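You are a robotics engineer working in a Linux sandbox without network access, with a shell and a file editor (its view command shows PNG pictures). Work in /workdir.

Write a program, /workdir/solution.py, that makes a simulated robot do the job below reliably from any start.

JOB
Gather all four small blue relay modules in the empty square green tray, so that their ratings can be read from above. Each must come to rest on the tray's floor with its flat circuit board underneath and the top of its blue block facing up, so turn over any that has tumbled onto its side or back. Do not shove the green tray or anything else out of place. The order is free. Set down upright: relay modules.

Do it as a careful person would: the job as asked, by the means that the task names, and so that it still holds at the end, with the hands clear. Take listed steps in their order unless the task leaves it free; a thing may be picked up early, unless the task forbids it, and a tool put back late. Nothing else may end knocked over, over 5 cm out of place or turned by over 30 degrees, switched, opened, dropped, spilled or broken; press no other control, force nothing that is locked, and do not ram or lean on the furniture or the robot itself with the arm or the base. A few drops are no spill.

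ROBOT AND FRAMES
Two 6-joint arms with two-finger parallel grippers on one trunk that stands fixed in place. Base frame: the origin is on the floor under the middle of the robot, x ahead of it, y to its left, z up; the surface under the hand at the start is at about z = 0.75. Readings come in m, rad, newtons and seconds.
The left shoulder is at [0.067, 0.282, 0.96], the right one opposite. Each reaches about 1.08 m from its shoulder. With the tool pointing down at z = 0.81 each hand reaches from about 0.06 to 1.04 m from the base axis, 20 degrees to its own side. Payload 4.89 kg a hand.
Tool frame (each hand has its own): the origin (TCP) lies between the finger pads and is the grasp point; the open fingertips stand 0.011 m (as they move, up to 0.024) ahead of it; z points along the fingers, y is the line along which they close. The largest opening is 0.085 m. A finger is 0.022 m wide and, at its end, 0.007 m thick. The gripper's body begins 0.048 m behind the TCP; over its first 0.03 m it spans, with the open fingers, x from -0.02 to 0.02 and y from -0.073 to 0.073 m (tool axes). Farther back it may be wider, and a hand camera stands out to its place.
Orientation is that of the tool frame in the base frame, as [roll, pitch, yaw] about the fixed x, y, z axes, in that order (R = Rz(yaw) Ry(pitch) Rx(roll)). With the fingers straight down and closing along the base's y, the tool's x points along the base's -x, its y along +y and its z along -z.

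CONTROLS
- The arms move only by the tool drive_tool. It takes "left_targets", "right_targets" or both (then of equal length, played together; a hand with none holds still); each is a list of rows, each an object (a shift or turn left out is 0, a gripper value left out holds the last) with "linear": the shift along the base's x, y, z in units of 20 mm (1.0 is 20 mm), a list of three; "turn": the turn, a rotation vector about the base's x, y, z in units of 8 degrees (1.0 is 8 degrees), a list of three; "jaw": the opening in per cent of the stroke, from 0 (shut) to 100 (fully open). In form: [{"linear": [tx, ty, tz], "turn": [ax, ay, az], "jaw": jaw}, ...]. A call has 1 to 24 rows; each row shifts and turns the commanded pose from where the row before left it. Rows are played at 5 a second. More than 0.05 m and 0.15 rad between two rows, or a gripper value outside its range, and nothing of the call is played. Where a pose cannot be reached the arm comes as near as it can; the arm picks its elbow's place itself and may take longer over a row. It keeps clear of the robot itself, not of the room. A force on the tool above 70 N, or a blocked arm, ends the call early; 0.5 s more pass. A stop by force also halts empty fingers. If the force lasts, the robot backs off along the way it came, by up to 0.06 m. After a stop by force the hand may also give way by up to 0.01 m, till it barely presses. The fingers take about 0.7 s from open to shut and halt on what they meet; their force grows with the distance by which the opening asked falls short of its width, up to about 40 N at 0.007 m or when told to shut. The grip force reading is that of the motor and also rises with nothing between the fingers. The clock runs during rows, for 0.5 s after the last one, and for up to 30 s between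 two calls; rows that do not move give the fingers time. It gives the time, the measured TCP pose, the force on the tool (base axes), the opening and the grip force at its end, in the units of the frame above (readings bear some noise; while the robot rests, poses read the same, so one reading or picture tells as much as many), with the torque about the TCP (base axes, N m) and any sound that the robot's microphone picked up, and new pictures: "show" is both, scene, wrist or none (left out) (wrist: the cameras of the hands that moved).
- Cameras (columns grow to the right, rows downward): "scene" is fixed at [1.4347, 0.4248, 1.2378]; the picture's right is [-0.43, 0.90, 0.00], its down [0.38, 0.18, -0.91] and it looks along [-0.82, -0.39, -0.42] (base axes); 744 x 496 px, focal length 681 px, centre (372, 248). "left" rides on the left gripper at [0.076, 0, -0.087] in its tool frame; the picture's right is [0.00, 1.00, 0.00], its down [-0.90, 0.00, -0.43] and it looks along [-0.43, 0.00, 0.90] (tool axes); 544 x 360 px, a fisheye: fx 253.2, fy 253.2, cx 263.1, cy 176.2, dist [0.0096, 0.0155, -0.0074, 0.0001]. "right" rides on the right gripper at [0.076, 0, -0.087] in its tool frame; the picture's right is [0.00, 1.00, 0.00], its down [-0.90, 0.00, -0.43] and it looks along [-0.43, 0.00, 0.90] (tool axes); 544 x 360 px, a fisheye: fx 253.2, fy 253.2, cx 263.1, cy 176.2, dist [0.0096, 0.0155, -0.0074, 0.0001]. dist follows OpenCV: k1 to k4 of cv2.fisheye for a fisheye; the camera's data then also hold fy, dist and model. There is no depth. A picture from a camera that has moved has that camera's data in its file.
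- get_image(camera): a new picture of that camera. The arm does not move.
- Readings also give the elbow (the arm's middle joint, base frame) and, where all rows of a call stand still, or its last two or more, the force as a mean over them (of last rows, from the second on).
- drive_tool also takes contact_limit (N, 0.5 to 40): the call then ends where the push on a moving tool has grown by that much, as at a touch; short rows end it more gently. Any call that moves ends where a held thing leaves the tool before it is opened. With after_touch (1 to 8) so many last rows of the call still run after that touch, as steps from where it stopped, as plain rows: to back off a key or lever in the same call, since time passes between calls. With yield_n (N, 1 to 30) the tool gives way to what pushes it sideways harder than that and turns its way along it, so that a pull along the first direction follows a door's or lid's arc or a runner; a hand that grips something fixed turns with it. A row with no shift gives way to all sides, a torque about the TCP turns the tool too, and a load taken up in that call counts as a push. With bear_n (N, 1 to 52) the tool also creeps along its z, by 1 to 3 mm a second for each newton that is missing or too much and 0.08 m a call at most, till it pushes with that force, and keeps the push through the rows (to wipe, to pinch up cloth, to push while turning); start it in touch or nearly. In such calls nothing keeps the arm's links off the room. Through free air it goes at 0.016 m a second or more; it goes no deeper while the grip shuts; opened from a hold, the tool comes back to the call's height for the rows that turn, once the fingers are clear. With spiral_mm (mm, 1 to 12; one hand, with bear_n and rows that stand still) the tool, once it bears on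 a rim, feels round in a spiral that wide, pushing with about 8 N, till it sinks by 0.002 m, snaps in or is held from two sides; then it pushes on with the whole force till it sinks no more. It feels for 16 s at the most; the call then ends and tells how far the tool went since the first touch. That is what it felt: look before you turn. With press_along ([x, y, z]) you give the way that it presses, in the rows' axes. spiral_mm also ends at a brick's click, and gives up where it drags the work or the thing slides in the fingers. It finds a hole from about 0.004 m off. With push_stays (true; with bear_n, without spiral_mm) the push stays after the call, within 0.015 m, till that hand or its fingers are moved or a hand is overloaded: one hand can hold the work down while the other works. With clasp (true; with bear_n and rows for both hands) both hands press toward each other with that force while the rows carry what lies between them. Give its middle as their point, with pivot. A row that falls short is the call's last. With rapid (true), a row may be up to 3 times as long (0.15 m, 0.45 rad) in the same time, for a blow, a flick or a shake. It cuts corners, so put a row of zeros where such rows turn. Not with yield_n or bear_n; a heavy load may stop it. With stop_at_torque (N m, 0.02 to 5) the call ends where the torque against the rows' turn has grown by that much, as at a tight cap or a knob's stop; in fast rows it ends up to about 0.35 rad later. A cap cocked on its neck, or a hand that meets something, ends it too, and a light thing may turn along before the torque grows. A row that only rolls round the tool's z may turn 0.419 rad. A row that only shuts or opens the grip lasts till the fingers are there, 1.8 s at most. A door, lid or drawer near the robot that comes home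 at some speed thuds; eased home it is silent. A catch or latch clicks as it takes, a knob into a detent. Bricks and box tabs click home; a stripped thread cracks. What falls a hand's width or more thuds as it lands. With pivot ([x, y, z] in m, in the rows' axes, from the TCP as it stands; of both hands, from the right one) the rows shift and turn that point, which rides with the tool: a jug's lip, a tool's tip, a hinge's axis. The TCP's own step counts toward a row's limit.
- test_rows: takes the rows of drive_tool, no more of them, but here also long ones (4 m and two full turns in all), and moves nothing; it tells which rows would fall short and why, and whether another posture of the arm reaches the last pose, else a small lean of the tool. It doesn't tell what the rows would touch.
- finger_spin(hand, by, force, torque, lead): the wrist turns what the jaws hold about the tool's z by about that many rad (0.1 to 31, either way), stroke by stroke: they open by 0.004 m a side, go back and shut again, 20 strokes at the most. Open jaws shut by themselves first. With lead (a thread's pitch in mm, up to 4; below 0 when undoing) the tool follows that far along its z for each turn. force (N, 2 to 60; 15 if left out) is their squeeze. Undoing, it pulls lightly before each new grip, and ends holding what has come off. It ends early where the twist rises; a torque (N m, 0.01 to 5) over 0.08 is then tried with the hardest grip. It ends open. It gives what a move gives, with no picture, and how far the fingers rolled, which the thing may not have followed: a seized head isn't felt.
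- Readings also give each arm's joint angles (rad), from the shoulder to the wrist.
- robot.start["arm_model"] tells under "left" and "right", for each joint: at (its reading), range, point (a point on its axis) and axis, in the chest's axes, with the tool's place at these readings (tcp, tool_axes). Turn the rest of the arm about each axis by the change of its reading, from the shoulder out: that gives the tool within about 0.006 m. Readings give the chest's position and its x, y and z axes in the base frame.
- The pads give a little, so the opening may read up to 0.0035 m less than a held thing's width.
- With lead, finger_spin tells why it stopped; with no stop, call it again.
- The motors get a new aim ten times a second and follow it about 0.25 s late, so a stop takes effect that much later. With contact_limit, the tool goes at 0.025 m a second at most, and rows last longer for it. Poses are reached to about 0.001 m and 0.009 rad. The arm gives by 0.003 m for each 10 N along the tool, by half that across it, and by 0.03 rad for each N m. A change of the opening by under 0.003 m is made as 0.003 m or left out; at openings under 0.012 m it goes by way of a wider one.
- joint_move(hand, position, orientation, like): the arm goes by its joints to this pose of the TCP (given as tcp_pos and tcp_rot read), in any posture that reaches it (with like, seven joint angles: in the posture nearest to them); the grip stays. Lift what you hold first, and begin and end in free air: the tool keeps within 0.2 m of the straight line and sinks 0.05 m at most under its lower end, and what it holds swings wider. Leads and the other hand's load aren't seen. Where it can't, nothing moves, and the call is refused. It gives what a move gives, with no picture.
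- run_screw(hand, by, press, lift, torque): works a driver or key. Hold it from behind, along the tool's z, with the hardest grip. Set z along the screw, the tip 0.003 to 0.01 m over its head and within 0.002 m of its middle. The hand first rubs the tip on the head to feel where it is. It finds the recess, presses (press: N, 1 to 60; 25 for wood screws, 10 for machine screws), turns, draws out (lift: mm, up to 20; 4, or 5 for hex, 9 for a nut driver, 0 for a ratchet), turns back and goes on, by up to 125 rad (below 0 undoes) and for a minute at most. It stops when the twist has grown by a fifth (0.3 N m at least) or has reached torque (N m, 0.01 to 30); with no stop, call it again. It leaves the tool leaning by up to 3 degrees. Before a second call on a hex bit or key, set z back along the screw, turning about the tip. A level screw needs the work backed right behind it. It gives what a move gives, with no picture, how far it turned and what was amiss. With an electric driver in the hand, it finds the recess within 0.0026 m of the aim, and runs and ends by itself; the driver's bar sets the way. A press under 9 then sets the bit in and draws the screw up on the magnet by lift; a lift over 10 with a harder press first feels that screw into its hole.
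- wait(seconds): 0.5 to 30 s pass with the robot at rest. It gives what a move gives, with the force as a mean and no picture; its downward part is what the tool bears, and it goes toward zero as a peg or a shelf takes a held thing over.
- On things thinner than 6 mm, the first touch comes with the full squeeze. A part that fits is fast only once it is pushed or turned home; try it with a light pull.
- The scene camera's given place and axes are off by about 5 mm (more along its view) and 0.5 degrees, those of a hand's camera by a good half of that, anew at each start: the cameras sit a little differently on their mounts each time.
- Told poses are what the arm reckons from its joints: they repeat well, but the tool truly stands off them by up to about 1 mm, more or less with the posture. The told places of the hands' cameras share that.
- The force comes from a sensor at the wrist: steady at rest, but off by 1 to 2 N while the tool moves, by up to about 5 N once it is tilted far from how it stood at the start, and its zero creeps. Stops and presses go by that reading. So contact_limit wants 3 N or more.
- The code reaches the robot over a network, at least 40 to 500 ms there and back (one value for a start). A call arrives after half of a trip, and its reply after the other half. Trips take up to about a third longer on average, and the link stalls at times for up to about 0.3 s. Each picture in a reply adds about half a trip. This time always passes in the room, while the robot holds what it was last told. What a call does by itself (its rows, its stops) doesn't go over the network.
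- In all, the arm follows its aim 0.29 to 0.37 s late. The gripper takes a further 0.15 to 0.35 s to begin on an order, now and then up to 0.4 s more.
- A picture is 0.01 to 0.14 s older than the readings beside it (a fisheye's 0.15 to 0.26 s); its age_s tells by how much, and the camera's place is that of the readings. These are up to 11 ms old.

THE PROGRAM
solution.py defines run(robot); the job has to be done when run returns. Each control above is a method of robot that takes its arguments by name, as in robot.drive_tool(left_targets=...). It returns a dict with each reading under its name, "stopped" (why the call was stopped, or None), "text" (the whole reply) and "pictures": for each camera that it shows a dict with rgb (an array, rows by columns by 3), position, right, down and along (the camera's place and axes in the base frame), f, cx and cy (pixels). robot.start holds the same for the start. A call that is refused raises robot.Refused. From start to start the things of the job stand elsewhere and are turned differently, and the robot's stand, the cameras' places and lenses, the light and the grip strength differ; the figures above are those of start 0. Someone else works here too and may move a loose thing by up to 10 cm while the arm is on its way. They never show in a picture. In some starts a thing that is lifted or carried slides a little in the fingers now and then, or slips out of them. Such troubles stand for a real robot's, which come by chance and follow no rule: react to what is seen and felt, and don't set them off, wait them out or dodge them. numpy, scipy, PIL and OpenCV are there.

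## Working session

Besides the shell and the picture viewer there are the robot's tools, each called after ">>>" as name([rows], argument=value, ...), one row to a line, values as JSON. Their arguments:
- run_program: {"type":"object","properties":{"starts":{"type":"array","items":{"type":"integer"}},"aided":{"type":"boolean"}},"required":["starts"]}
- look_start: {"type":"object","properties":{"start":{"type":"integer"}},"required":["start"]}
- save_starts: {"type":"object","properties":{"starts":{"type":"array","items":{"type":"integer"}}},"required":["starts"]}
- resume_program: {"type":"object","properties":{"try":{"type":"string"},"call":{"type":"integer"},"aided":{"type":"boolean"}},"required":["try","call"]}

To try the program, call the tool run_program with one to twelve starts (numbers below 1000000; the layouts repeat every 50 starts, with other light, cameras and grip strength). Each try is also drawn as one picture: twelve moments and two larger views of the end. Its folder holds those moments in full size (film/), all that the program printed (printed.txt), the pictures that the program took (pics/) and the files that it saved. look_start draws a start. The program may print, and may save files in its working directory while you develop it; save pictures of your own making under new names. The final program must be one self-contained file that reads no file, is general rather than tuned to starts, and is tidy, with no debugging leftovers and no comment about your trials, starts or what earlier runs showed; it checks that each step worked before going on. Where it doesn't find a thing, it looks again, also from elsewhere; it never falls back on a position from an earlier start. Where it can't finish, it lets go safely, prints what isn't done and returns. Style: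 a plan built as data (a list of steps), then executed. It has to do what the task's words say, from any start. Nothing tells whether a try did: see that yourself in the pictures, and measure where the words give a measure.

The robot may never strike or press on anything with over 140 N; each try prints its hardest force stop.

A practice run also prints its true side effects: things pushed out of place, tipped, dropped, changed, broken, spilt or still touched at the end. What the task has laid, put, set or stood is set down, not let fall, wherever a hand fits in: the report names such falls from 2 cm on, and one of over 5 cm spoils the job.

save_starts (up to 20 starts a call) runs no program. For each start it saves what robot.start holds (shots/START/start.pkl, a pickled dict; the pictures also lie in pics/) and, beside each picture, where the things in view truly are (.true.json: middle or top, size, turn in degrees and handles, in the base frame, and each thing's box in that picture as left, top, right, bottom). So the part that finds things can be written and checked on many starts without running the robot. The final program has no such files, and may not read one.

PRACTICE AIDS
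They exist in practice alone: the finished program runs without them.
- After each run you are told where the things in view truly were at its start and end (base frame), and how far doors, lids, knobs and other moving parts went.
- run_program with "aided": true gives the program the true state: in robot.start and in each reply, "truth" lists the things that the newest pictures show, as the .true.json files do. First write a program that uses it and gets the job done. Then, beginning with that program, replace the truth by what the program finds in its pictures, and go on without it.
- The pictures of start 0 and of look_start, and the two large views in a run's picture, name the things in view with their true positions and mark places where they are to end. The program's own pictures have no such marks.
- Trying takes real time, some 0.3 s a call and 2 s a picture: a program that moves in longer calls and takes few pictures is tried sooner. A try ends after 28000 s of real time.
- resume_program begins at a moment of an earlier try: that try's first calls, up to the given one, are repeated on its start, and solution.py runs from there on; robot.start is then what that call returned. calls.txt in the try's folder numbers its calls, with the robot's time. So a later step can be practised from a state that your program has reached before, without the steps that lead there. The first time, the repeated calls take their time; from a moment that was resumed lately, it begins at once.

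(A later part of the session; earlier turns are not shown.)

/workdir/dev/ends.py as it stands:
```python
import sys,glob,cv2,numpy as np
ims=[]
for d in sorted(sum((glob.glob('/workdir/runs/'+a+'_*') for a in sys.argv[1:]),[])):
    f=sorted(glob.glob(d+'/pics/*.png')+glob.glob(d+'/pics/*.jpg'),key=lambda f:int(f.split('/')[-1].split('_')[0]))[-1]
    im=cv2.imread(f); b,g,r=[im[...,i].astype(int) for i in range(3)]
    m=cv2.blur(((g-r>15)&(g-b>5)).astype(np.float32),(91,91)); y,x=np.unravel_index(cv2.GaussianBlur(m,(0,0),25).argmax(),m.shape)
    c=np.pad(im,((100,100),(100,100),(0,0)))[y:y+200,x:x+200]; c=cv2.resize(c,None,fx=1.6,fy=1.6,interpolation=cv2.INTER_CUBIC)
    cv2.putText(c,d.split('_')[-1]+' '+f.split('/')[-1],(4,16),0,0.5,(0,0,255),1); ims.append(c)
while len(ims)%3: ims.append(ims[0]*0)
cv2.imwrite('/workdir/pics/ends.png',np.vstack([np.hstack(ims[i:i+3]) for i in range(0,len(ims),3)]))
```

View /workdir/pics/ends.png

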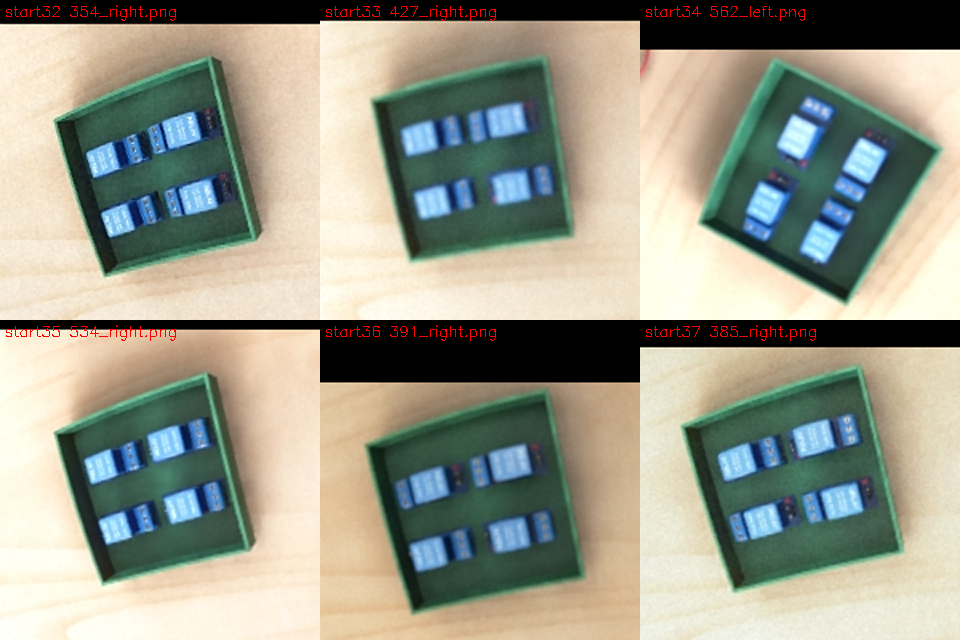

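>>> run_program(starts=[38,39,40,41,42,43])

```text
start 38: the program ran to its end; ended at 572 s after 327 calls; force stops 0; side effects: none; picture: runs/039_start38/film.png
truly, at the start (base frame, m): relay module middle [0.841, -0.247, 0.762], turned -51.0 degrees; pin tray top [0.665, 0.142, 0.752], turned -135.0 degrees; relay module middle [0.606, 0.011, 0.758], turned -139.0 degrees; relay module middle [0.911, 0.265, 0.759], turned -69.0 degrees; relay module middle [0.484, -0.155, 0.759], turned -74.0 degrees; fuse carrier middle [0.637, -0.213, 0.813], turned -135.0 degrees; pulse dial middle [0.604, -0.165, 0.805], turned to -60.0 degrees (shut -120.0, open 120.0); fire button middle [0.628, -0.129, 0.797], slid to -0.0 (shut 0.0, open 0.002); driver power plug middle [0.726, -0.126, 0.817], turned -135.0 degrees; auto switch middle [0.652, -0.104, 0.8], turned to 8.0 degrees (shut 8.0, open -8.0); coil driver middle [0.654, -0.145, 0.781], turned -135.0 degrees; arm switch middle [0.677, -0.08, 0.8], turned to 8.0 degrees (shut 8.0, open -8.0); pin tray middle [0.665, 0.142, 0.76], turned -135.0 degrees; usb cable middle [0.661, -0.354, 0.782]; pliers handle middle [0.607, -0.303, 0.755], turned to 0.0 degrees (shut 0.0, open 30.0); long-nose pliers middle [0.575, -0.315, 0.755], turned 139.0 degrees
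truly, at the end (base frame, m): relay module middle [0.663, 0.112, 0.761], turned -45.0 degrees; pin tray top [0.665, 0.142, 0.752], turned -135.0 degrees; relay module middle [0.668, 0.171, 0.761], turned 135.0 degrees; relay module middle [0.694, 0.144, 0.761], turned -45.0 degrees; relay module middle [0.636, 0.139, 0.761], turned -46.0 degrees; coil lead middle [0.483, -0.566, 0.796]; steel ball middle [0.514, -0.614, 0.798], turned -135.0 degrees; taped coil middle [0.517, -0.59, 0.789], turned -98.0 degrees; speckled track curve middle [0.554, -0.724, 0.787], turned -135.0 degrees; sensor wire middle [0.46, -0.393, 0.754]; sensor wire middle [0.468, -0.393, 0.755]; charcoal track curve middle [0.596, -0.471, 0.783], turned -135.0 degrees; coil lead middle [0.489, -0.38, 0.754]; jumper wire middle [0.657, -0.605, 0.796]; coil lead middle [0.478, -0.373, 0.752]; usb plug middle [0.634, -0.53, 0.759], turned 5.0 degrees
truly, parts that move: pulse dial turns from -120 (shut) to 120 (open) degrees: -60 at the start, -60 to -60 on the way, -60 at the end; fire button slides from 0 (shut) to 2 (open) mm: -0 at the start, -0 to -0 on the way, -0 at the end; auto switch turns from 8 (shut) to -8 (open) degrees: 8 at the start, 8 to 8 on the way, 8 at the end; arm switch turns from 8 (shut) to -8 (open) degrees: 8 at the start, 8 to 8 on the way, 8 at the end; pliers handle turns from 0 (shut) to 30 (open) degrees: 0 at the start, 0 to 0 on the way, 0 at the end; volts dial turns from -120 (shut) to 120 (open) degrees: 0 at the start, 0 to 0 on the way, 0 at the end; supply power switch turns from 8 (shut) to -8 (open) degrees: 8 at the start, 8 to 8 on the way, 8 at the end; front long box flap turns from 0 (shut) to 190 (open) degrees: 229 at the start, 229 to 229 on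 the way, 229 at the end
set_down: the module slipped out of the fingers
All four relay modules stand upright in the tray.

start 39: the program ran to its end; ended at 555 s after 326 calls; force stops 0; side effects: none; picture: runs/039_start39/film.png
truly, at the start (base frame, m): relay module middle [0.841, -0.247, 0.762], turned -51.0 degrees; pin tray top [0.665, 0.142, 0.752], turned -135.0 degrees; relay module middle [0.606, 0.011, 0.758], turned -139.0 degrees; relay module middle [0.993, 0.374, 0.759], turned -55.0 degrees; relay module middle [0.501, -0.175, 0.759], turned 33.0 degrees; fuse carrier middle [0.637, -0.213, 0.813], turned -135.0 degrees; usb cable middle [0.661, -0.354, 0.782]; sensor wire middle [0.732, -0.357, 0.773]; sensor wire middle [0.729, -0.359, 0.773]; pulse dial middle [0.604, -0.165, 0.805], turned to -60.0 degrees (shut -120.0, open 120.0); driver power plug middle [0.726, -0.126, 0.817], turned -135.0 degrees; coil lead middle [0.716, -0.473, 0.818]; bright copper coil middle [0.722, -0.434, 0.789], turned -11.0 degrees; two-pin connector middle [0.642, -0.346, 0.752], turned -136.0 degrees; pliers handle middle [0.607, -0.303, 0.755], turned to 0.0 degrees (shut 0.0, open 30.0); long-nose pliers middle [0.575, -0.315, 0.755], turned 139.0 degrees
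truly, at the end (base frame, m): relay module middle [0.669, 0.172, 0.761], turned -45.0 degrees; pin tray top [0.665, 0.142, 0.752], turned -135.0 degrees; relay module middle [0.662, 0.113, 0.761], turned 135.0 degrees; relay module middle [0.694, 0.146, 0.761], turned -45.0 degrees; relay module middle [0.638, 0.14, 0.761], turned 135.0 degrees; steel ball middle [0.514, -0.614, 0.798], turned -135.0 degrees; taped coil middle [0.517, -0.59, 0.789], turned -98.0 degrees; speckled track curve middle [0.554, -0.724, 0.787], turned -135.0 degrees; sensor wire middle [0.46, -0.393, 0.754]; sensor wire middle [0.468, -0.393, 0.755]; charcoal track curve middle [0.596, -0.471, 0.783], turned -135.0 degrees; coil lead middle [0.489, -0.38, 0.754]; jumper wire middle [0.657, -0.605, 0.796]; coil lead middle [0.478, -0.373, 0.752]; jumper wire middle [0.669, -0.622, 0.799]; usb plug middle [0.634, -0.53, 0.759], turned 5.0 degrees
truly, parts that move: pulse dial turns from -120 (shut) to 120 (open) degrees: -60 at the start, -60 to -60 on the way, -60 at the end; pliers handle turns from 0 (shut) to 30 (open) degrees: 0 at the start, 0 to 0 on the way, 0 at the end; fire button slides from 0 (shut) to 2 (open) mm: -0 at the start, -0 to -0 on the way, -0 at the end; auto switch turns from 8 (shut) to -8 (open) degrees: 8 at the start, 8 to 8 on the way, 8 at the end; arm switch turns from 8 (shut) to -8 (open) degrees: 8 at the start, 8 to 8 on the way, 8 at the end; volts dial turns from -120 (shut) to 120 (open) degrees: 0 at the start, 0 to 0 on the way, 0 at the end; supply power switch turns from 8 (shut) to -8 (open) degrees: 8 at the start, 8 to 8 on the way, 8 at the end; front long box flap turns from 0 (shut) to 190 (open) degrees: 229 at the start, 229 to 229 on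 the way, 229 at the end
All four relay modules stand upright in the tray.

start 40: the program ran to its end; ended at 638 s after 359 calls; force stops 0; side effects: none; picture: runs/039_start40/film.png
truly, at the start (base frame, m): relay module middle [0.841, -0.318, 0.762], turned -51.0 degrees; pin tray top [0.665, 0.071, 0.752], turned -135.0 degrees; relay module middle [0.606, -0.06, 0.758], turned -139.0 degrees; relay module middle [0.962, 0.282, 0.759], turned -40.0 degrees; relay module middle [0.506, -0.177, 0.759], turned -133.0 degrees; fuse carrier middle [0.637, -0.283, 0.813], turned -135.0 degrees; pulse dial middle [0.604, -0.236, 0.805], turned to -60.0 degrees (shut -120.0, open 120.0); driver power plug middle [0.726, -0.197, 0.817], turned -135.0 degrees; fire button middle [0.628, -0.199, 0.797], slid to -0.0 (shut 0.0, open 0.002); usb cable middle [0.661, -0.425, 0.782]; auto switch middle [0.652, -0.174, 0.8], turned to 8.0 degrees (shut 8.0, open -8.0); coil driver middle [0.654, -0.216, 0.781], turned -135.0 degrees; arm switch middle [0.677, -0.15, 0.8], turned to 8.0 degrees (shut 8.0, open -8.0); pliers handle middle [0.607, -0.374, 0.755], turned to 0.0 degrees (shut 0.0, open 30.0); pin tray middle [0.665, 0.071, 0.76], turned -135.0 degrees; sensor wire middle [0.733, -0.427, 0.773]
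truly, at the end (base frame, m): relay module middle [0.661, 0.041, 0.761], turned -45.0 degrees; pin tray top [0.665, 0.071, 0.752], turned -135.0 degrees; relay module middle [0.693, 0.072, 0.761], turned -45.0 degrees; relay module middle [0.668, 0.099, 0.761], turned -45.0 degrees; relay module middle [0.636, 0.067, 0.761], turned -45.0 degrees; taped coil middle [0.517, -0.66, 0.789], turned -98.0 degrees; sensor wire middle [0.46, -0.464, 0.754]; sensor wire middle [0.468, -0.464, 0.755]; coil lead middle [0.489, -0.451, 0.754]; coil lead middle [0.478, -0.443, 0.752]; charcoal track curve middle [0.596, -0.542, 0.783], turned -135.0 degrees; speckled track curve middle [0.554, -0.795, 0.787], turned -135.0 degrees; jumper wire middle [0.657, -0.675, 0.796]; controller board middle [0.639, -0.654, 0.757], turned 5.0 degrees; jumper wire middle [0.669, -0.693, 0.799]; jumper wire middle [0.672, -0.681, 0.791]
truly, parts that move: pulse dial turns from -120 (shut) to 120 (open) degrees: -60 at the start, -60 to -60 on the way, -60 at the end; fire button slides from 0 (shut) to 2 (open) mm: -0 at the start, -0 to -0 on the way, -0 at the end; auto switch turns from 8 (shut) to -8 (open) degrees: 8 at the start, 8 to 8 on the way, 8 at the end; arm switch turns from 8 (shut) to -8 (open) degrees: 8 at the start, 8 to 8 on the way, 8 at the end; pliers handle turns from 0 (shut) to 30 (open) degrees: 0 at the start, 0 to 0 on the way, 0 at the end; volts dial turns from -120 (shut) to 120 (open) degrees: 0 at the start, 0 to 0 on the way, 0 at the end; supply power switch turns from 8 (shut) to -8 (open) degrees: 8 at the start, 8 to 8 on the way, 8 at the end; front long box flap turns from 0 (shut) to 190 (open) degrees: 229 at the start, 229 to 229 on the way,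 229 at the end
centre_over_module: the module doesn't show where it was
All four relay modules stand upright in the tray.

start 41: the program ran to its end; ended at 623 s after 378 calls; force stops 0; side effects: none; picture: runs/039_start41/film.png
truly, at the start (base frame, m): relay module middle [0.912, -0.248, 0.762], turned -51.0 degrees; pin tray top [0.735, 0.141, 0.752], turned -135.0 degrees; relay module middle [0.677, 0.011, 0.758], turned -139.0 degrees; relay module middle [0.789, 0.078, 0.759], turned -56.0 degrees; relay module middle [0.638, 0.182, 0.759], turned 64.0 degrees; taped coil middle [0.588, -0.59, 0.789], turned -98.0 degrees; sensor wire middle [0.652, -0.611, 0.792]; sensor wire middle [0.651, -0.624, 0.791]; speckled track curve middle [0.624, -0.724, 0.787], turned -135.0 degrees; sensor wire middle [0.531, -0.393, 0.754]; sensor wire middle [0.539, -0.393, 0.755]; pin tray middle [0.735, 0.141, 0.76], turned -135.0 degrees; jumper pin middle [0.687, -0.608, 0.77], turned 5.0 degrees; jumper pin middle [0.687, -0.604, 0.77], turned 5.0 degrees; jumper pin middle [0.687, -0.599, 0.77], turned 5.0 degrees; jumper pin middle [0.688, -0.618, 0.769], turned 5.0 degrees
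truly, at the end (base frame, m): relay module middle [0.765, 0.144, 0.761], turned -45.0 degrees; pin tray top [0.736, 0.141, 0.752], turned -135.0 degrees; relay module middle [0.733, 0.112, 0.761], turned 135.0 degrees; relay module middle [0.738, 0.168, 0.761], turned -45.0 degrees; relay module middle [0.707, 0.138, 0.761], turned 135.0 degrees; taped coil middle [0.588, -0.59, 0.789], turned -98.0 degrees; sensor wire middle [0.652, -0.611, 0.792]; sensor wire middle [0.651, -0.624, 0.791]; sensor wire middle [0.531, -0.393, 0.754]; sensor wire middle [0.539, -0.393, 0.755]; speckled track curve middle [0.624, -0.724, 0.787], turned -135.0 degrees; coil lead middle [0.56, -0.38, 0.754]; coil lead middle [0.548, -0.373, 0.752]; charcoal track curve middle [0.666, -0.471, 0.783], turned -135.0 degrees; jumper pin middle [0.687, -0.599, 0.77], turned 5.0 degrees; jumper pin middle [0.687, -0.604, 0.77], turned 5.0 degrees
truly, parts that move: pulse dial turns from -120 (shut) to 120 (open) degrees: -60 at the start, -60 to -60 on the way, -60 at the end; fire button slides from 0 (shut) to 2 (open) mm: -0 at the start, -0 to -0 on the way, -0 at the end; auto switch turns from 8 (shut) to -8 (open) degrees: 8 at the start, 8 to 8 on the way, 8 at the end; arm switch turns from 8 (shut) to -8 (open) degrees: 8 at the start, 8 to 8 on the way, 8 at the end; pliers handle turns from 0 (shut) to 30 (open) degrees: 0 at the start, 0 to 0 on the way, 0 at the end; volts dial turns from -120 (shut) to 120 (open) degrees: 0 at the start, 0 to 0 on the way, -0 at the end; supply power switch turns from 8 (shut) to -8 (open) degrees: 8 at the start, 8 to 8 on the way, 8 at the end; heat dial turns from -120 (shut) to 120 (open) degrees: -60 at the start, -60 to -60 on the way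, -60 at the end
centre_over_module: the module doesn't show where it was
travel: the module slipped out of the fingers
All four relay modules stand upright in the tray.

start 42: the program ran to its end; ended at 621 s after 365 calls; force stops 0; side effects: none; picture: runs/039_start42/film.png
truly, at the start (base frame, m): relay module middle [0.876, -0.212, 0.762], turned -51.0 degrees; pin tray top [0.7, 0.177, 0.752], turned -135.0 degrees; relay module middle [0.642, 0.046, 0.758], turned -139.0 degrees; relay module middle [0.878, 0.386, 0.759], turned -107.0 degrees; relay module middle [0.531, -0.093, 0.759], turned -130.0 degrees; fuse carrier middle [0.672, -0.177, 0.813], turned -135.0 degrees; pulse dial middle [0.639, -0.13, 0.805], turned to -60.0 degrees (shut -120.0, open 120.0); fire button middle [0.663, -0.093, 0.797], slid to -0.0 (shut 0.0, open 0.002); auto switch middle [0.688, -0.068, 0.8], turned to 8.0 degrees (shut 8.0, open -8.0); coil driver middle [0.689, -0.11, 0.781], turned -135.0 degrees; pliers handle middle [0.642, -0.268, 0.755], turned to 0.0 degrees (shut 0.0, open 30.0); long-nose pliers middle [0.61, -0.28, 0.755], turned 139.0 degrees; coil lead middle [0.513, -0.337, 0.752]; driver power plug middle [0.762, -0.091, 0.817], turned -135.0 degrees; arm switch middle [0.712, -0.044, 0.8], turned to 8.0 degrees (shut 8.0, open -8.0); pin tray middle [0.7, 0.177, 0.76], turned -135.0 degrees
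truly, at the end (base frame, m): relay module middle [0.697, 0.148, 0.761], turned -45.0 degrees; pin tray top [0.7, 0.177, 0.752], turned -135.0 degrees; relay module middle [0.706, 0.206, 0.761], turned -45.0 degrees; relay module middle [0.73, 0.179, 0.761], turned -45.0 degrees; relay module middle [0.673, 0.174, 0.761], turned -45.0 degrees; coil lead middle [0.519, -0.531, 0.796]; steel ball middle [0.549, -0.579, 0.798], turned -135.0 degrees; taped coil middle [0.552, -0.555, 0.789], turned -98.0 degrees; speckled track curve middle [0.589, -0.689, 0.787], turned -135.0 degrees; sensor wire middle [0.496, -0.358, 0.754]; sensor wire middle [0.504, -0.358, 0.755]; charcoal track curve middle [0.631, -0.436, 0.783], turned -135.0 degrees; jumper wire middle [0.692, -0.569, 0.796]; coil lead middle [0.524, -0.345, 0.754]; coil lead middle [0.513, -0.337, 0.752]; jumper wire middle [0.704, -0.587, 0.799]
truly, parts that move: pulse dial turns from -120 (shut) to 120 (open) degrees: -60 at the start, -60 to -60 on the way, -60 at the end; fire button slides from 0 (shut) to 2 (open) mm: -0 at the start, -0 to -0 on the way, -0 at the end; auto switch turns from 8 (shut) to -8 (open) degrees: 8 at the start, 8 to 8 on the way, 8 at the end; pliers handle turns from 0 (shut) to 30 (open) degrees: 0 at the start, 0 to 0 on the way, 0 at the end; arm switch turns from 8 (shut) to -8 (open) degrees: 8 at the start, 8 to 8 on the way, 8 at the end; volts dial turns from -120 (shut) to 120 (open) degrees: 0 at the start, 0 to 0 on the way, 0 at the end; supply power switch turns from 8 (shut) to -8 (open) degrees: 8 at the start, 8 to 8 on the way, 8 at the end; front long box flap turns from 0 (shut) to 190 (open) degrees: 229 at the start, 229 to 229 on the way, 229 at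 the end
centre_over_module: the module doesn't show where it was
All four relay modules stand upright in the tray.

start 43: the program ran to its end; ended at 593 s after 328 calls; force stops 0; side effects: none; picture: runs/039_start43/film.png
truly, at the start (base frame, m): relay module middle [0.841, -0.318, 0.762], turned -51.0 degrees; pin tray top [0.665, 0.071, 0.752], turned -135.0 degrees; relay module middle [0.606, -0.06, 0.758], turned -139.0 degrees; relay module middle [0.882, 0.337, 0.759], turned 140.0 degrees; relay module middle [0.521, -0.193, 0.759], turned 170.0 degrees; fuse carrier middle [0.637, -0.283, 0.813], turned -135.0 degrees; pulse dial middle [0.604, -0.236, 0.805], turned to -60.0 degrees (shut -120.0, open 120.0); long-nose pliers middle [0.575, -0.386, 0.755], turned 139.0 degrees; pliers handle middle [0.607, -0.374, 0.755], turned to 0.0 degrees (shut 0.0, open 30.0); fire button middle [0.628, -0.199, 0.797], slid to -0.0 (shut 0.0, open 0.002); coil lead middle [0.478, -0.443, 0.752]; coil lead middle [0.489, -0.451, 0.754]; usb cable middle [0.661, -0.425, 0.782]; sensor wire middle [0.468, -0.464, 0.755]; sensor wire middle [0.46, -0.464, 0.754]; coil driver middle [0.654, -0.216, 0.781], turned -135.0 degrees
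truly, at the end (base frame, m): relay module middle [0.694, 0.073, 0.761], turned -45.0 degrees; pin tray top [0.665, 0.071, 0.752], turned -135.0 degrees; relay module middle [0.663, 0.043, 0.761], turned 135.0 degrees; relay module middle [0.637, 0.067, 0.761], turned 135.0 degrees; relay module middle [0.668, 0.098, 0.761], turned 135.0 degrees; coil lead middle [0.483, -0.637, 0.796]; taped coil middle [0.517, -0.66, 0.789], turned -98.0 degrees; sensor wire middle [0.46, -0.464, 0.754]; sensor wire middle [0.468, -0.464, 0.755]; sensor wire middle [0.581, -0.682, 0.792]; coil lead middle [0.489, -0.451, 0.754]; coil lead middle [0.478, -0.443, 0.752]; sensor wire middle [0.581, -0.694, 0.791]; charcoal track curve middle [0.596, -0.542, 0.783], turned -135.0 degrees; jumper pin middle [0.616, -0.669, 0.77], turned 5.0 degrees; speckled track curve middle [0.554, -0.795, 0.787], turned -135.0 degrees
truly, parts that move: pulse dial turns from -120 (shut) to 120 (open) degrees: -60 at the start, -60 to -60 on the way, -60 at the end; pliers handle turns from 0 (shut) to 30 (open) degrees: 0 at the start, 0 to 0 on the way, 0 at the end; fire button slides from 0 (shut) to 2 (open) mm: -0 at the start, -0 to -0 on the way, -0 at the end; auto switch turns from 8 (shut) to -8 (open) degrees: 8 at the start, 8 to 8 on the way, 8 at the end; arm switch turns from 8 (shut) to -8 (open) degrees: 8 at the start, 8 to 8 on the way, 8 at the end; volts dial turns from -120 (shut) to 120 (open) degrees: 0 at the start, 0 to 0 on the way, 0 at the end; supply power switch turns from 8 (shut) to -8 (open) degrees: 8 at the start, 8 to 8 on the way, 8 at the end; front long box flap turns from 0 (shut) to 190 (open) degrees: 229 at the start, 229 to 229 on the way, 229 at the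 end
All four relay modules stand upright in the tray.
```

```bash
cd /workdir; OMP_NUM_THREADS=1 python dev/ends.py 039
```

```text
(no output)
```

View /workdir/pics/ends.png

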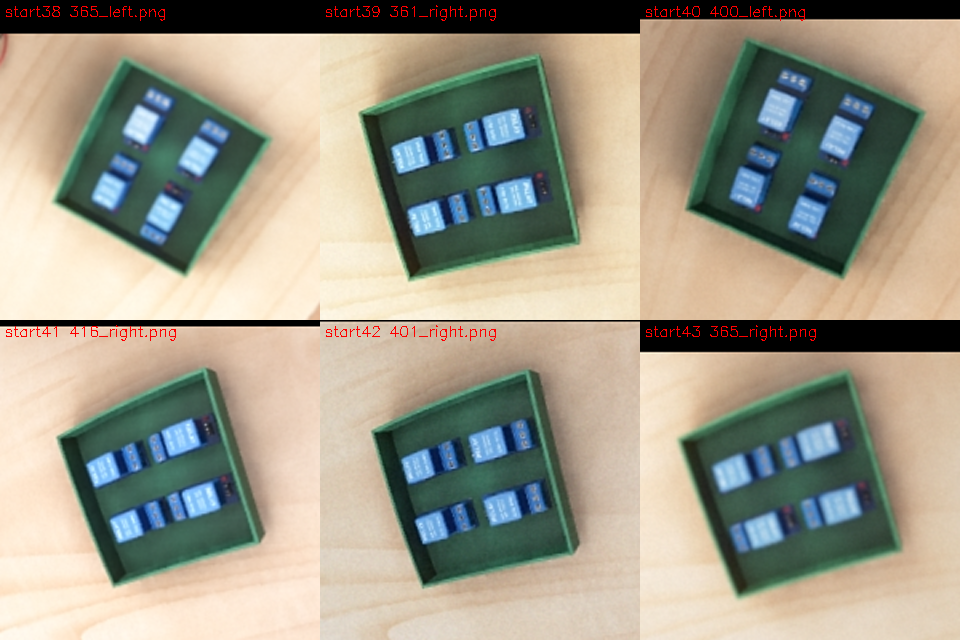

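>>> run_program(starts=[44,45,46,47,48,49])

```text
start 44: the program ran to its end; ended at 669 s after 362 calls; force stops 0; side effects: none; picture: runs/040_start44/film.png
truly, at the start (base frame, m): relay module middle [0.806, -0.283, 0.762], turned -51.0 degrees; pin tray top [0.629, 0.106, 0.752], turned -135.0 degrees; relay module middle [0.571, -0.025, 0.758], turned -139.0 degrees; relay module middle [0.591, 0.247, 0.759], turned -47.0 degrees; relay module middle [0.467, -0.006, 0.759], turned -29.0 degrees; fuse carrier middle [0.602, -0.248, 0.813], turned -135.0 degrees; pulse dial middle [0.569, -0.201, 0.805], turned to -60.0 degrees (shut -120.0, open 120.0); fire button middle [0.593, -0.164, 0.797], slid to -0.0 (shut 0.0, open 0.002); auto switch middle [0.617, -0.139, 0.8], turned to 8.0 degrees (shut 8.0, open -8.0); driver power plug middle [0.691, -0.162, 0.817], turned -135.0 degrees; arm switch middle [0.641, -0.115, 0.8], turned to 8.0 degrees (shut 8.0, open -8.0); coil driver middle [0.619, -0.18, 0.781], turned -135.0 degrees; pin tray middle [0.629, 0.106, 0.76], turned -135.0 degrees; pliers handle middle [0.572, -0.339, 0.755], turned to 0.0 degrees (shut 0.0, open 30.0); long-nose pliers middle [0.54, -0.351, 0.755], turned 139.0 degrees; usb cable middle [0.625, -0.389, 0.782]
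truly, at the end (base frame, m): relay module middle [0.657, 0.108, 0.761], turned -45.0 degrees; pin tray top [0.629, 0.106, 0.752], turned -135.0 degrees; relay module middle [0.626, 0.078, 0.761], turned 135.0 degrees; relay module middle [0.631, 0.135, 0.761], turned -45.0 degrees; relay module middle [0.601, 0.103, 0.761], turned -45.0 degrees; steel ball middle [0.478, -0.649, 0.798], turned -135.0 degrees; taped coil middle [0.482, -0.625, 0.789], turned -98.0 degrees; charcoal track curve middle [0.56, -0.507, 0.783], turned -135.0 degrees; sensor wire middle [0.425, -0.428, 0.754]; sensor wire middle [0.433, -0.428, 0.755]; coil lead middle [0.454, -0.415, 0.754]; coil lead middle [0.442, -0.408, 0.752]; speckled track curve middle [0.518, -0.759, 0.787], turned -135.0 degrees; usb plug middle [0.598, -0.565, 0.759], turned 5.0 degrees; jumper wire middle [0.633, -0.658, 0.799]; controller board middle [0.603, -0.619, 0.757], turned 5.0 degrees
truly, parts that move: pulse dial turns from -120 (shut) to 120 (open) degrees: -60 at the start, -60 to -60 on the way, -60 at the end; fire button slides from 0 (shut) to 2 (open) mm: -0 at the start, -0 to -0 on the way, -0 at the end; auto switch turns from 8 (shut) to -8 (open) degrees: 8 at the start, 8 to 8 on the way, 8 at the end; arm switch turns from 8 (shut) to -8 (open) degrees: 8 at the start, 8 to 8 on the way, 8 at the end; pliers handle turns from 0 (shut) to 30 (open) degrees: 0 at the start, 0 to 0 on the way, 0 at the end; volts dial turns from -120 (shut) to 120 (open) degrees: 0 at the start, 0 to 0 on the way, 0 at the end; supply power switch turns from 8 (shut) to -8 (open) degrees: 8 at the start, 8 to 8 on the way, 8 at the end; front long box flap turns from 0 (shut) to 190 (open) degrees: 229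 at the start, 229 to 229 on the way, 229 at the end
centre_over_module: the module doesn't show where it was
travel: the module slipped out of the fingers
All four relay modules stand upright in the tray.

start 45: the program ran to its end; ended at 544 s after 319 calls; force stops 0; side effects: none; picture: runs/040_start45/film.png
truly, at the start (base frame, m): relay module middle [0.876, -0.283, 0.762], turned -51.0 degrees; pin tray top [0.7, 0.106, 0.752], turned -135.0 degrees; relay module middle [0.642, -0.025, 0.758], turned -139.0 degrees; relay module middle [0.82, 0.144, 0.759], turned 165.0 degrees; relay module middle [0.476, -0.169, 0.759], turned 82.0 degrees; fuse carrier middle [0.672, -0.248, 0.813], turned -135.0 degrees; pulse dial middle [0.639, -0.201, 0.805], turned to -60.0 degrees (shut -120.0, open 120.0); fire button middle [0.663, -0.164, 0.797], slid to -0.0 (shut 0.0, open 0.002); pliers handle middle [0.642, -0.339, 0.755], turned to 0.0 degrees (shut 0.0, open 30.0); long-nose pliers middle [0.61, -0.351, 0.755], turned 139.0 degrees; auto switch middle [0.688, -0.139, 0.8], turned to 8.0 degrees (shut 8.0, open -8.0); coil driver middle [0.689, -0.18, 0.781], turned -135.0 degrees; usb cable middle [0.696, -0.389, 0.782]; coil lead middle [0.513, -0.408, 0.752]; coil lead middle [0.524, -0.415, 0.754]; driver power plug middle [0.762, -0.162, 0.817], turned -135.0 degrees
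truly, at the end (base frame, m): relay module middle [0.703, 0.135, 0.761], turned -45.0 degrees; pin tray top [0.7, 0.106, 0.752], turned -135.0 degrees; relay module middle [0.728, 0.109, 0.761], turned 135.0 degrees; relay module middle [0.698, 0.078, 0.761], turned 135.0 degrees; relay module middle [0.673, 0.104, 0.761], turned 135.0 degrees; taped coil middle [0.552, -0.625, 0.789], turned -98.0 degrees; sensor wire middle [0.496, -0.428, 0.754]; sensor wire middle [0.504, -0.428, 0.755]; sensor wire middle [0.617, -0.646, 0.792]; sensor wire middle [0.616, -0.659, 0.791]; coil lead middle [0.524, -0.415, 0.754]; coil lead middle [0.513, -0.408, 0.752]; charcoal track curve middle [0.631, -0.507, 0.783], turned -135.0 degrees; speckled track curve middle [0.589, -0.759, 0.787], turned -135.0 degrees; jumper wire middle [0.692, -0.64, 0.796]; usb plug middle [0.669, -0.565, 0.759], turned 5.0 degrees
truly, parts that move: pulse dial turns from -120 (shut) to 120 (open) degrees: -60 at the start, -60 to -60 on the way, -60 at the end; fire button slides from 0 (shut) to 2 (open) mm: -0 at the start, -0 to -0 on the way, -0 at the end; pliers handle turns from 0 (shut) to 30 (open) degrees: 0 at the start, 0 to 0 on the way, 0 at the end; auto switch turns from 8 (shut) to -8 (open) degrees: 8 at the start, 8 to 8 on the way, 8 at the end; arm switch turns from 8 (shut) to -8 (open) degrees: 8 at the start, 8 to 8 on the way, 8 at the end; volts dial turns from -120 (shut) to 120 (open) degrees: 0 at the start, 0 to 0 on the way, 0 at the end; supply power switch turns from 8 (shut) to -8 (open) degrees: 8 at the start, 8 to 8 on the way, 8 at the end; front long box flap turns from 0 (shut) to 190 (open) degrees: 229 at the start, 229 to 229 on the way, 229 at the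 end
All four relay modules stand upright in the tray.

start 46: the program ran to its end; ended at 536 s after 321 calls; force stops 0; side effects: none; picture: runs/040_start46/film.png
truly, at the start (base frame, m): relay module middle [0.77, -0.248, 0.762], turned -51.0 degrees; pin tray top [0.594, 0.141, 0.752], turned -135.0 degrees; relay module middle [0.536, 0.011, 0.758], turned -139.0 degrees; relay module middle [0.73, 0.307, 0.759], turned -33.0 degrees; relay module middle [0.359, -0.029, 0.759], turned 137.0 degrees; fuse carrier middle [0.566, -0.213, 0.813], turned -135.0 degrees; pulse dial middle [0.533, -0.165, 0.805], turned to -60.0 degrees (shut -120.0, open 120.0); fire button middle [0.557, -0.129, 0.797], slid to -0.0 (shut 0.0, open 0.002); auto switch middle [0.582, -0.104, 0.8], turned to 8.0 degrees (shut 8.0, open -8.0); driver power plug middle [0.655, -0.127, 0.817], turned -135.0 degrees; arm switch middle [0.606, -0.08, 0.8], turned to 8.0 degrees (shut 8.0, open -8.0); coil driver middle [0.583, -0.145, 0.781], turned -135.0 degrees; pin tray middle [0.594, 0.141, 0.76], turned -135.0 degrees; pliers handle middle [0.536, -0.303, 0.755], turned to 0.0 degrees (shut 0.0, open 30.0); usb cable middle [0.59, -0.354, 0.782]; long-nose pliers middle [0.504, -0.315, 0.755], turned 139.0 degrees
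truly, at the end (base frame, m): relay module middle [0.623, 0.145, 0.761], turned -45.0 degrees; pin tray top [0.594, 0.141, 0.752], turned -135.0 degrees; relay module middle [0.59, 0.114, 0.761], turned -45.0 degrees; relay module middle [0.597, 0.171, 0.761], turned -45.0 degrees; relay module middle [0.565, 0.139, 0.761], turned 135.0 degrees; steel ball middle [0.443, -0.614, 0.798], turned -135.0 degrees; taped coil middle [0.446, -0.59, 0.789], turned -98.0 degrees; sensor wire middle [0.511, -0.611, 0.792]; speckled track curve middle [0.483, -0.724, 0.787], turned -135.0 degrees; jumper wire middle [0.586, -0.605, 0.796]; charcoal track curve middle [0.525, -0.471, 0.783], turned -135.0 degrees; jumper wire middle [0.598, -0.622, 0.799]; jumper wire middle [0.601, -0.61, 0.791]; usb plug middle [0.563, -0.53, 0.759], turned 5.0 degrees; controller board middle [0.568, -0.583, 0.757], turned 5.0 degrees; sensor wire middle [0.39, -0.393, 0.754]
truly, parts that move: pulse dial turns from -120 (shut) to 120 (open) degrees: -60 at the start, -60 to -60 on the way, -60 at the end; fire button slides from 0 (shut) to 2 (open) mm: -0 at the start, -0 to -0 on the way, -0 at the end; auto switch turns from 8 (shut) to -8 (open) degrees: 8 at the start, 8 to 8 on the way, 8 at the end; arm switch turns from 8 (shut) to -8 (open) degrees: 8 at the start, 8 to 8 on the way, 8 at the end; pliers handle turns from 0 (shut) to 30 (open) degrees: 0 at the start, 0 to 0 on the way, 0 at the end; volts dial turns from -120 (shut) to 120 (open) degrees: 0 at the start, 0 to 0 on the way, 0 at the end; supply power switch turns from 8 (shut) to -8 (open) degrees: 8 at the start, 8 to 8 on the way, 8 at the end; front long box flap turns from 0 (shut) to 190 (open) degrees: 229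 at the start, 229 to 229 on the way, 229 at the end
All four relay modules stand upright in the tray.

start 47: the program ran to its end; ended at 504 s after 316 calls; force stops 0; side effects: none; picture: runs/040_start47/film.png
truly, at the start (base frame, m): relay module middle [0.841, -0.177, 0.762], turned -51.0 degrees; pin tray top [0.665, 0.212, 0.752], turned -135.0 degrees; relay module middle [0.606, 0.081, 0.758], turned -139.0 degrees; relay module middle [0.79, 0.445, 0.759], turned 90.0 degrees; relay module middle [0.616, 0.132, 0.759], turned -149.0 degrees; fuse carrier middle [0.637, -0.142, 0.813], turned -135.0 degrees; pulse dial middle [0.604, -0.095, 0.805], turned to -60.0 degrees (shut -120.0, open 120.0); fire button middle [0.628, -0.058, 0.797], slid to -0.0 (shut 0.0, open 0.002); auto switch middle [0.652, -0.033, 0.8], turned to 8.0 degrees (shut 8.0, open -8.0); driver power plug middle [0.726, -0.056, 0.817], turned -135.0 degrees; coil driver middle [0.654, -0.074, 0.781], turned -135.0 degrees; arm switch middle [0.677, -0.009, 0.8], turned to 8.0 degrees (shut 8.0, open -8.0); pliers handle middle [0.607, -0.232, 0.755], turned to 0.0 degrees (shut 0.0, open 30.0); long-nose pliers middle [0.575, -0.245, 0.755], turned 139.0 degrees; pin tray middle [0.665, 0.212, 0.76], turned -135.0 degrees; usb cable middle [0.661, -0.283, 0.782]
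truly, at the end (base frame, m): relay module middle [0.694, 0.214, 0.761], turned -45.0 degrees; pin tray top [0.665, 0.212, 0.752], turned -135.0 degrees; relay module middle [0.664, 0.183, 0.761], turned 135.0 degrees; relay module middle [0.669, 0.239, 0.761], turned 135.0 degrees; relay module middle [0.637, 0.208, 0.761], turned -45.0 degrees; coil lead middle [0.483, -0.495, 0.796]; steel ball middle [0.514, -0.543, 0.798], turned -135.0 degrees; taped coil middle [0.517, -0.519, 0.789], turned -98.0 degrees; speckled track curve middle [0.554, -0.653, 0.787], turned -135.0 degrees; sensor wire middle [0.581, -0.54, 0.792]; jumper wire middle [0.657, -0.534, 0.796]; jumper wire middle [0.669, -0.551, 0.799]; jumper wire middle [0.672, -0.539, 0.791]; charcoal track curve middle [0.596, -0.401, 0.783], turned -135.0 degrees; scale power button middle [0.494, -0.85, 0.775], slid to -0.0 (shut 0.0, open 0.002); controller board middle [0.639, -0.513, 0.757], turned 5.0 degrees
truly, parts that move: pulse dial turns from -120 (shut) to 120 (open) degrees: -60 at the start, -60 to -60 on the way, -60 at the end; fire button slides from 0 (shut) to 2 (open) mm: -0 at the start, -0 to -0 on the way, -0 at the end; auto switch turns from 8 (shut) to -8 (open) degrees: 8 at the start, 8 to 8 on the way, 8 at the end; arm switch turns from 8 (shut) to -8 (open) degrees: 8 at the start, 8 to 8 on the way, 8 at the end; pliers handle turns from 0 (shut) to 30 (open) degrees: 0 at the start, 0 to 0 on the way, 0 at the end; volts dial turns from -120 (shut) to 120 (open) degrees: 0 at the start, 0 to 0 on the way, 0 at the end; supply power switch turns from 8 (shut) to -8 (open) degrees: 8 at the start, 8 to 8 on the way, 8 at the end; front long box flap turns from 0 (shut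) to 190 (open) degrees: 229 at the start, 229 to 229 on the way, 229 at the end
All four relay modules stand upright in the tray.

start 48: the program ran to its end; ended at 523 s after 319 calls; force stops 0; side effects: none; picture: runs/040_start48/film.png
truly, at the start (base frame, m): relay module middle [0.841, -0.248, 0.762], turned -51.0 degrees; pin tray top [0.665, 0.141, 0.752], turned -135.0 degrees; relay module middle [0.606, 0.011, 0.758], turned -139.0 degrees; relay module middle [0.773, 0.357, 0.759], turned -178.0 degrees; relay module middle [0.564, 0.119, 0.759], turned -23.0 degrees; fuse carrier middle [0.637, -0.213, 0.813], turned -135.0 degrees; pulse dial middle [0.604, -0.165, 0.805], turned to -60.0 degrees (shut -120.0, open 120.0); fire button middle [0.628, -0.129, 0.797], slid to -0.0 (shut 0.0, open 0.002); auto switch middle [0.652, -0.104, 0.8], turned to 8.0 degrees (shut 8.0, open -8.0); pin tray middle [0.665, 0.141, 0.76], turned -135.0 degrees; driver power plug middle [0.726, -0.127, 0.817], turned -135.0 degrees; coil driver middle [0.654, -0.145, 0.781], turned -135.0 degrees; arm switch middle [0.677, -0.08, 0.8], turned to 8.0 degrees (shut 8.0, open -8.0); pliers handle middle [0.607, -0.303, 0.755], turned to 0.0 degrees (shut 0.0, open 30.0); usb cable middle [0.661, -0.354, 0.782]; long-nose pliers middle [0.575, -0.315, 0.755], turned 139.0 degrees
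truly, at the end (base frame, m): relay module middle [0.669, 0.17, 0.761], turned -45.0 degrees; pin tray top [0.665, 0.141, 0.752], turned -135.0 degrees; relay module middle [0.662, 0.112, 0.761], turned 135.0 degrees; relay module middle [0.695, 0.143, 0.761], turned 135.0 degrees; relay module middle [0.638, 0.138, 0.761], turned -45.0 degrees; steel ball middle [0.514, -0.614, 0.798], turned -135.0 degrees; taped coil middle [0.517, -0.59, 0.789], turned -98.0 degrees; speckled track curve middle [0.554, -0.724, 0.787], turned -135.0 degrees; sensor wire middle [0.46, -0.393, 0.754]; sensor wire middle [0.468, -0.393, 0.755]; charcoal track curve middle [0.596, -0.471, 0.783], turned -135.0 degrees; coil lead middle [0.489, -0.38, 0.754]; jumper wire middle [0.656, -0.605, 0.796]; coil lead middle [0.478, -0.373, 0.752]; jumper wire middle [0.669, -0.622, 0.799]; usb plug middle [0.634, -0.53, 0.759], turned 5.0 degrees
truly, parts that move: pulse dial turns from -120 (shut) to 120 (open) degrees: -60 at the start, -60 to -60 on the way, -60 at the end; fire button slides from 0 (shut) to 2 (open) mm: -0 at the start, -0 to -0 on the way, -0 at the end; auto switch turns from 8 (shut) to -8 (open) degrees: 8 at the start, 8 to 8 on the way, 8 at the end; arm switch turns from 8 (shut) to -8 (open) degrees: 8 at the start, 8 to 8 on the way, 8 at the end; pliers handle turns from 0 (shut) to 30 (open) degrees: 0 at the start, 0 to 0 on the way, 0 at the end; volts dial turns from -120 (shut) to 120 (open) degrees: 0 at the start, 0 to 0 on the way, 0 at the end; supply power switch turns from 8 (shut) to -8 (open) degrees: 8 at the start, 8 to 8 on the way, 8 at the end; front long box flap turns from 0 (shut) to 190 (open) degrees: 229 at the start, 229 to 229 on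 the way, 229 at the end
All four relay modules stand upright in the tray.

start 49: the program ran to its end; ended at 653 s after 371 calls; force stops 0; side effects: none; picture: runs/040_start49/film.png
truly, at the start (base frame, m): relay module middle [0.841, -0.247, 0.762], turned -51.0 degrees; pin tray top [0.665, 0.142, 0.752], turned -135.0 degrees; relay module middle [0.606, 0.011, 0.758], turned -139.0 degrees; relay module middle [0.947, 0.318, 0.759], turned 33.0 degrees; relay module middle [0.346, -0.068, 0.759], turned -21.0 degrees; fuse carrier middle [0.637, -0.213, 0.813], turned -135.0 degrees; pulse dial middle [0.604, -0.165, 0.805], turned to -60.0 degrees (shut -120.0, open 120.0); pin tray middle [0.665, 0.142, 0.76], turned -135.0 degrees; usb cable middle [0.661, -0.354, 0.782]; pliers handle middle [0.607, -0.303, 0.755], turned to 0.0 degrees (shut 0.0, open 30.0); fire button middle [0.628, -0.129, 0.797], slid to -0.0 (shut 0.0, open 0.002); long-nose pliers middle [0.575, -0.315, 0.755], turned 139.0 degrees; driver power plug middle [0.726, -0.126, 0.817], turned -135.0 degrees; two-pin connector middle [0.642, -0.346, 0.752], turned -136.0 degrees; auto switch middle [0.652, -0.104, 0.8], turned to 8.0 degrees (shut 8.0, open -8.0); coil lead middle [0.716, -0.473, 0.818]
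truly, at the end (base frame, m): relay module middle [0.668, 0.169, 0.761], turned -45.0 degrees; pin tray top [0.665, 0.142, 0.752], turned -135.0 degrees; relay module middle [0.695, 0.145, 0.761], turned 135.0 degrees; relay module middle [0.662, 0.112, 0.761], turned 135.0 degrees; relay module middle [0.637, 0.139, 0.761], turned -45.0 degrees; coil lead middle [0.483, -0.566, 0.796]; steel ball middle [0.514, -0.614, 0.798], turned -135.0 degrees; taped coil middle [0.517, -0.59, 0.789], turned -98.0 degrees; speckled track curve middle [0.554, -0.724, 0.787], turned -135.0 degrees; sensor wire middle [0.46, -0.393, 0.754]; sensor wire middle [0.468, -0.393, 0.755]; charcoal track curve middle [0.596, -0.471, 0.783], turned -135.0 degrees; coil lead middle [0.489, -0.38, 0.754]; jumper wire middle [0.657, -0.605, 0.796]; coil lead middle [0.478, -0.373, 0.752]; jumper wire middle [0.669, -0.622, 0.799]
truly, parts that move: pulse dial turns from -120 (shut) to 120 (open) degrees: -60 at the start, -60 to -60 on the way, -60 at the end; pliers handle turns from 0 (shut) to 30 (open) degrees: 0 at the start, 0 to 0 on the way, 0 at the end; fire button slides from 0 (shut) to 2 (open) mm: -0 at the start, -0 to -0 on the way, -0 at the end; auto switch turns from 8 (shut) to -8 (open) degrees: 8 at the start, 8 to 8 on the way, 8 at the end; arm switch turns from 8 (shut) to -8 (open) degrees: 8 at the start, 8 to 8 on the way, 8 at the end; volts dial turns from -120 (shut) to 120 (open) degrees: 0 at the start, 0 to 0 on the way, 0 at the end; supply power switch turns from 8 (shut) to -8 (open) degrees: 8 at the start, 8 to 8 on the way, 8 at the end; front long box flap turns from 0 (shut) to 190 (open) degrees: 229 at the start, 229 to 229 on the way, 229 at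 the end
travel: the module slipped out of the fingers
All four relay modules stand upright in the tray.
```

```bash
cd /workdir; OMP_NUM_THREADS=1 python dev/ends.py 040; md5sum solution.py; for d in runs/038_* runs/039_* runs/040_*; do echo "$d slips=$(grep -c slipped $d/printed.txt) moved=$(grep -c "show where" $d/printed.txt) other=$(grep -v -e slipped -e 'show where' -e 'All four' $d/printed.txt | grep -c .)"; done; grep -n -i -E "open\(|pickle|imwrite|imread|truth|np\.load|np\.save|TODO|debug|start [0-9]|trial" solution.py; head -30 solution.py; python -m pyflakes solution.py 2>&1 | head
```

```text
b5f12787414146f0736b2877f28379cd  solution.py
runs/038_start32 slips=0 moved=0 other=0
runs/038_start33 slips=2 moved=0 other=0
runs/038_start34 slips=3 moved=0 other=0
runs/038_start35 slips=5 moved=1 other=0
runs/038_start36 slips=0 moved=1 other=0
runs/038_start37 slips=0 moved=1 other=0
runs/039_start38 slips=1 moved=0 other=0
runs/039_start39 slips=0 moved=0 other=0
runs/039_start40 slips=0 moved=1 other=0
runs/039_start41 slips=1 moved=1 other=0
runs/039_start42 slips=0 moved=1 other=0
runs/039_start43 slips=0 moved=0 other=0
runs/040_start44 slips=1 moved=1 other=0
runs/040_start45 slips=0 moved=0 other=0
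runs/040_start46 slips=0 moved=0 other=0
runs/040_start47 slips=0 moved=0 other=0
runs/040_start48 slips=0 moved=0 other=0
runs/040_start49 slips=1 moved=0 other=0
1378:            self.open(hand, WIDE_OPEN)
1463:    def open(self, hand, opening):
1468:        self.open(hand, self.arms.opening(hand) + RELEASE_GAP)
1479:        self.open(hand, opening)
1510:            self.open(hand, grip.opening)
"""Gather the four relay modules upright in the green tray.

The hand cameras survey the bench: box models fitted to the pictures give the poses of the tray
and the modules, and stereo matching gives a height map of everything else. Each move of a module
is planned as a list of steps against that map and the arms' reach, executed, and checked by
looking again. A tumbled module is turned on a free patch of the table, a quarter turn at a time;
one that lies too near the tray's wall to be gripped is first slid clear with a fingertip.
"""
import copy
import itertools
from collections import namedtuple
from dataclasses import dataclass
from functools import lru_cache

import cv2
import numpy as np
from scipy import fft
from scipy.spatial import cKDTree
from scipy.spatial.transform import Rotation

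# ---------------------------------------------------------------------------- poses and shapes

MM = 0.001
TABLE = 0.75
HANDS = ("left", "right")
X, Y, Z = np.eye(3)
POINTING_DOWN = np.diag([-1.0, 1.0, -1.0])


def turn(axis, angle=1.0):
python3.13: No module named pyflakes
```

View /workdir/pics/ends.png

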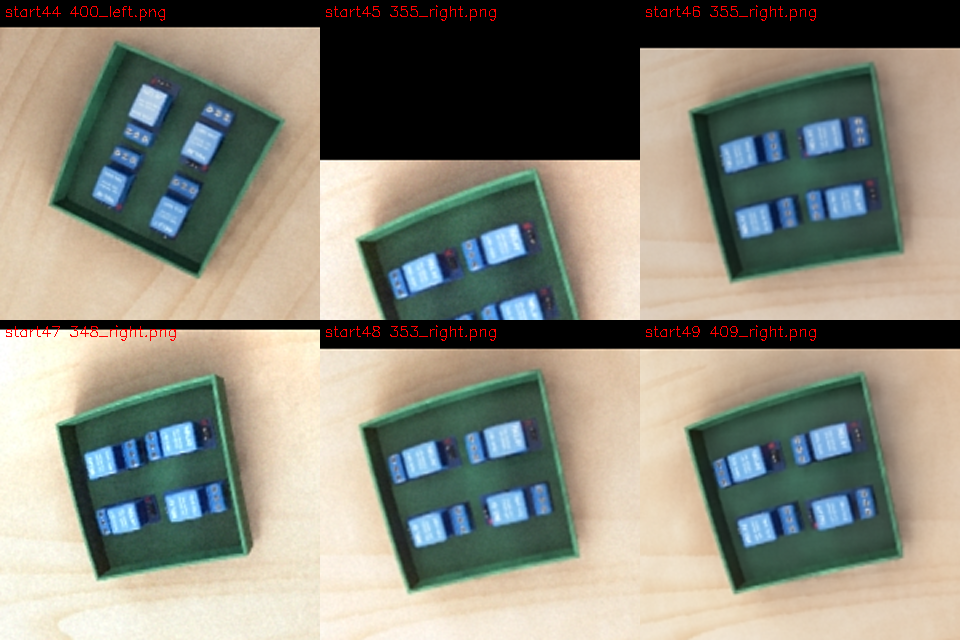

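```bash
cd /workdir; md5sum solution.py; OMP_NUM_THREADS=1 python -c "
import cv2
im=cv2.imread('runs/040_start45/pics/355_right.png'); cv2.imwrite('pics/end45.png',cv2.resize(im,None,fx=1.8,fy=1.8,interpolation=cv2.INTER_CUBIC))"
```

```text
b5f12787414146f0736b2877f28379cd  solution.py
```

View /workdir/pics/end45.png

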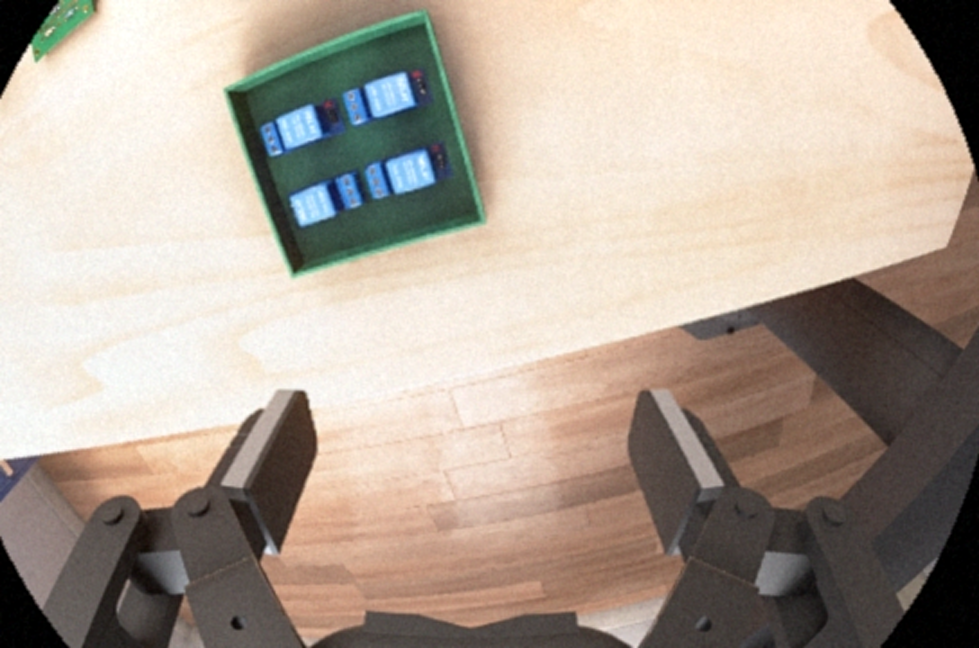

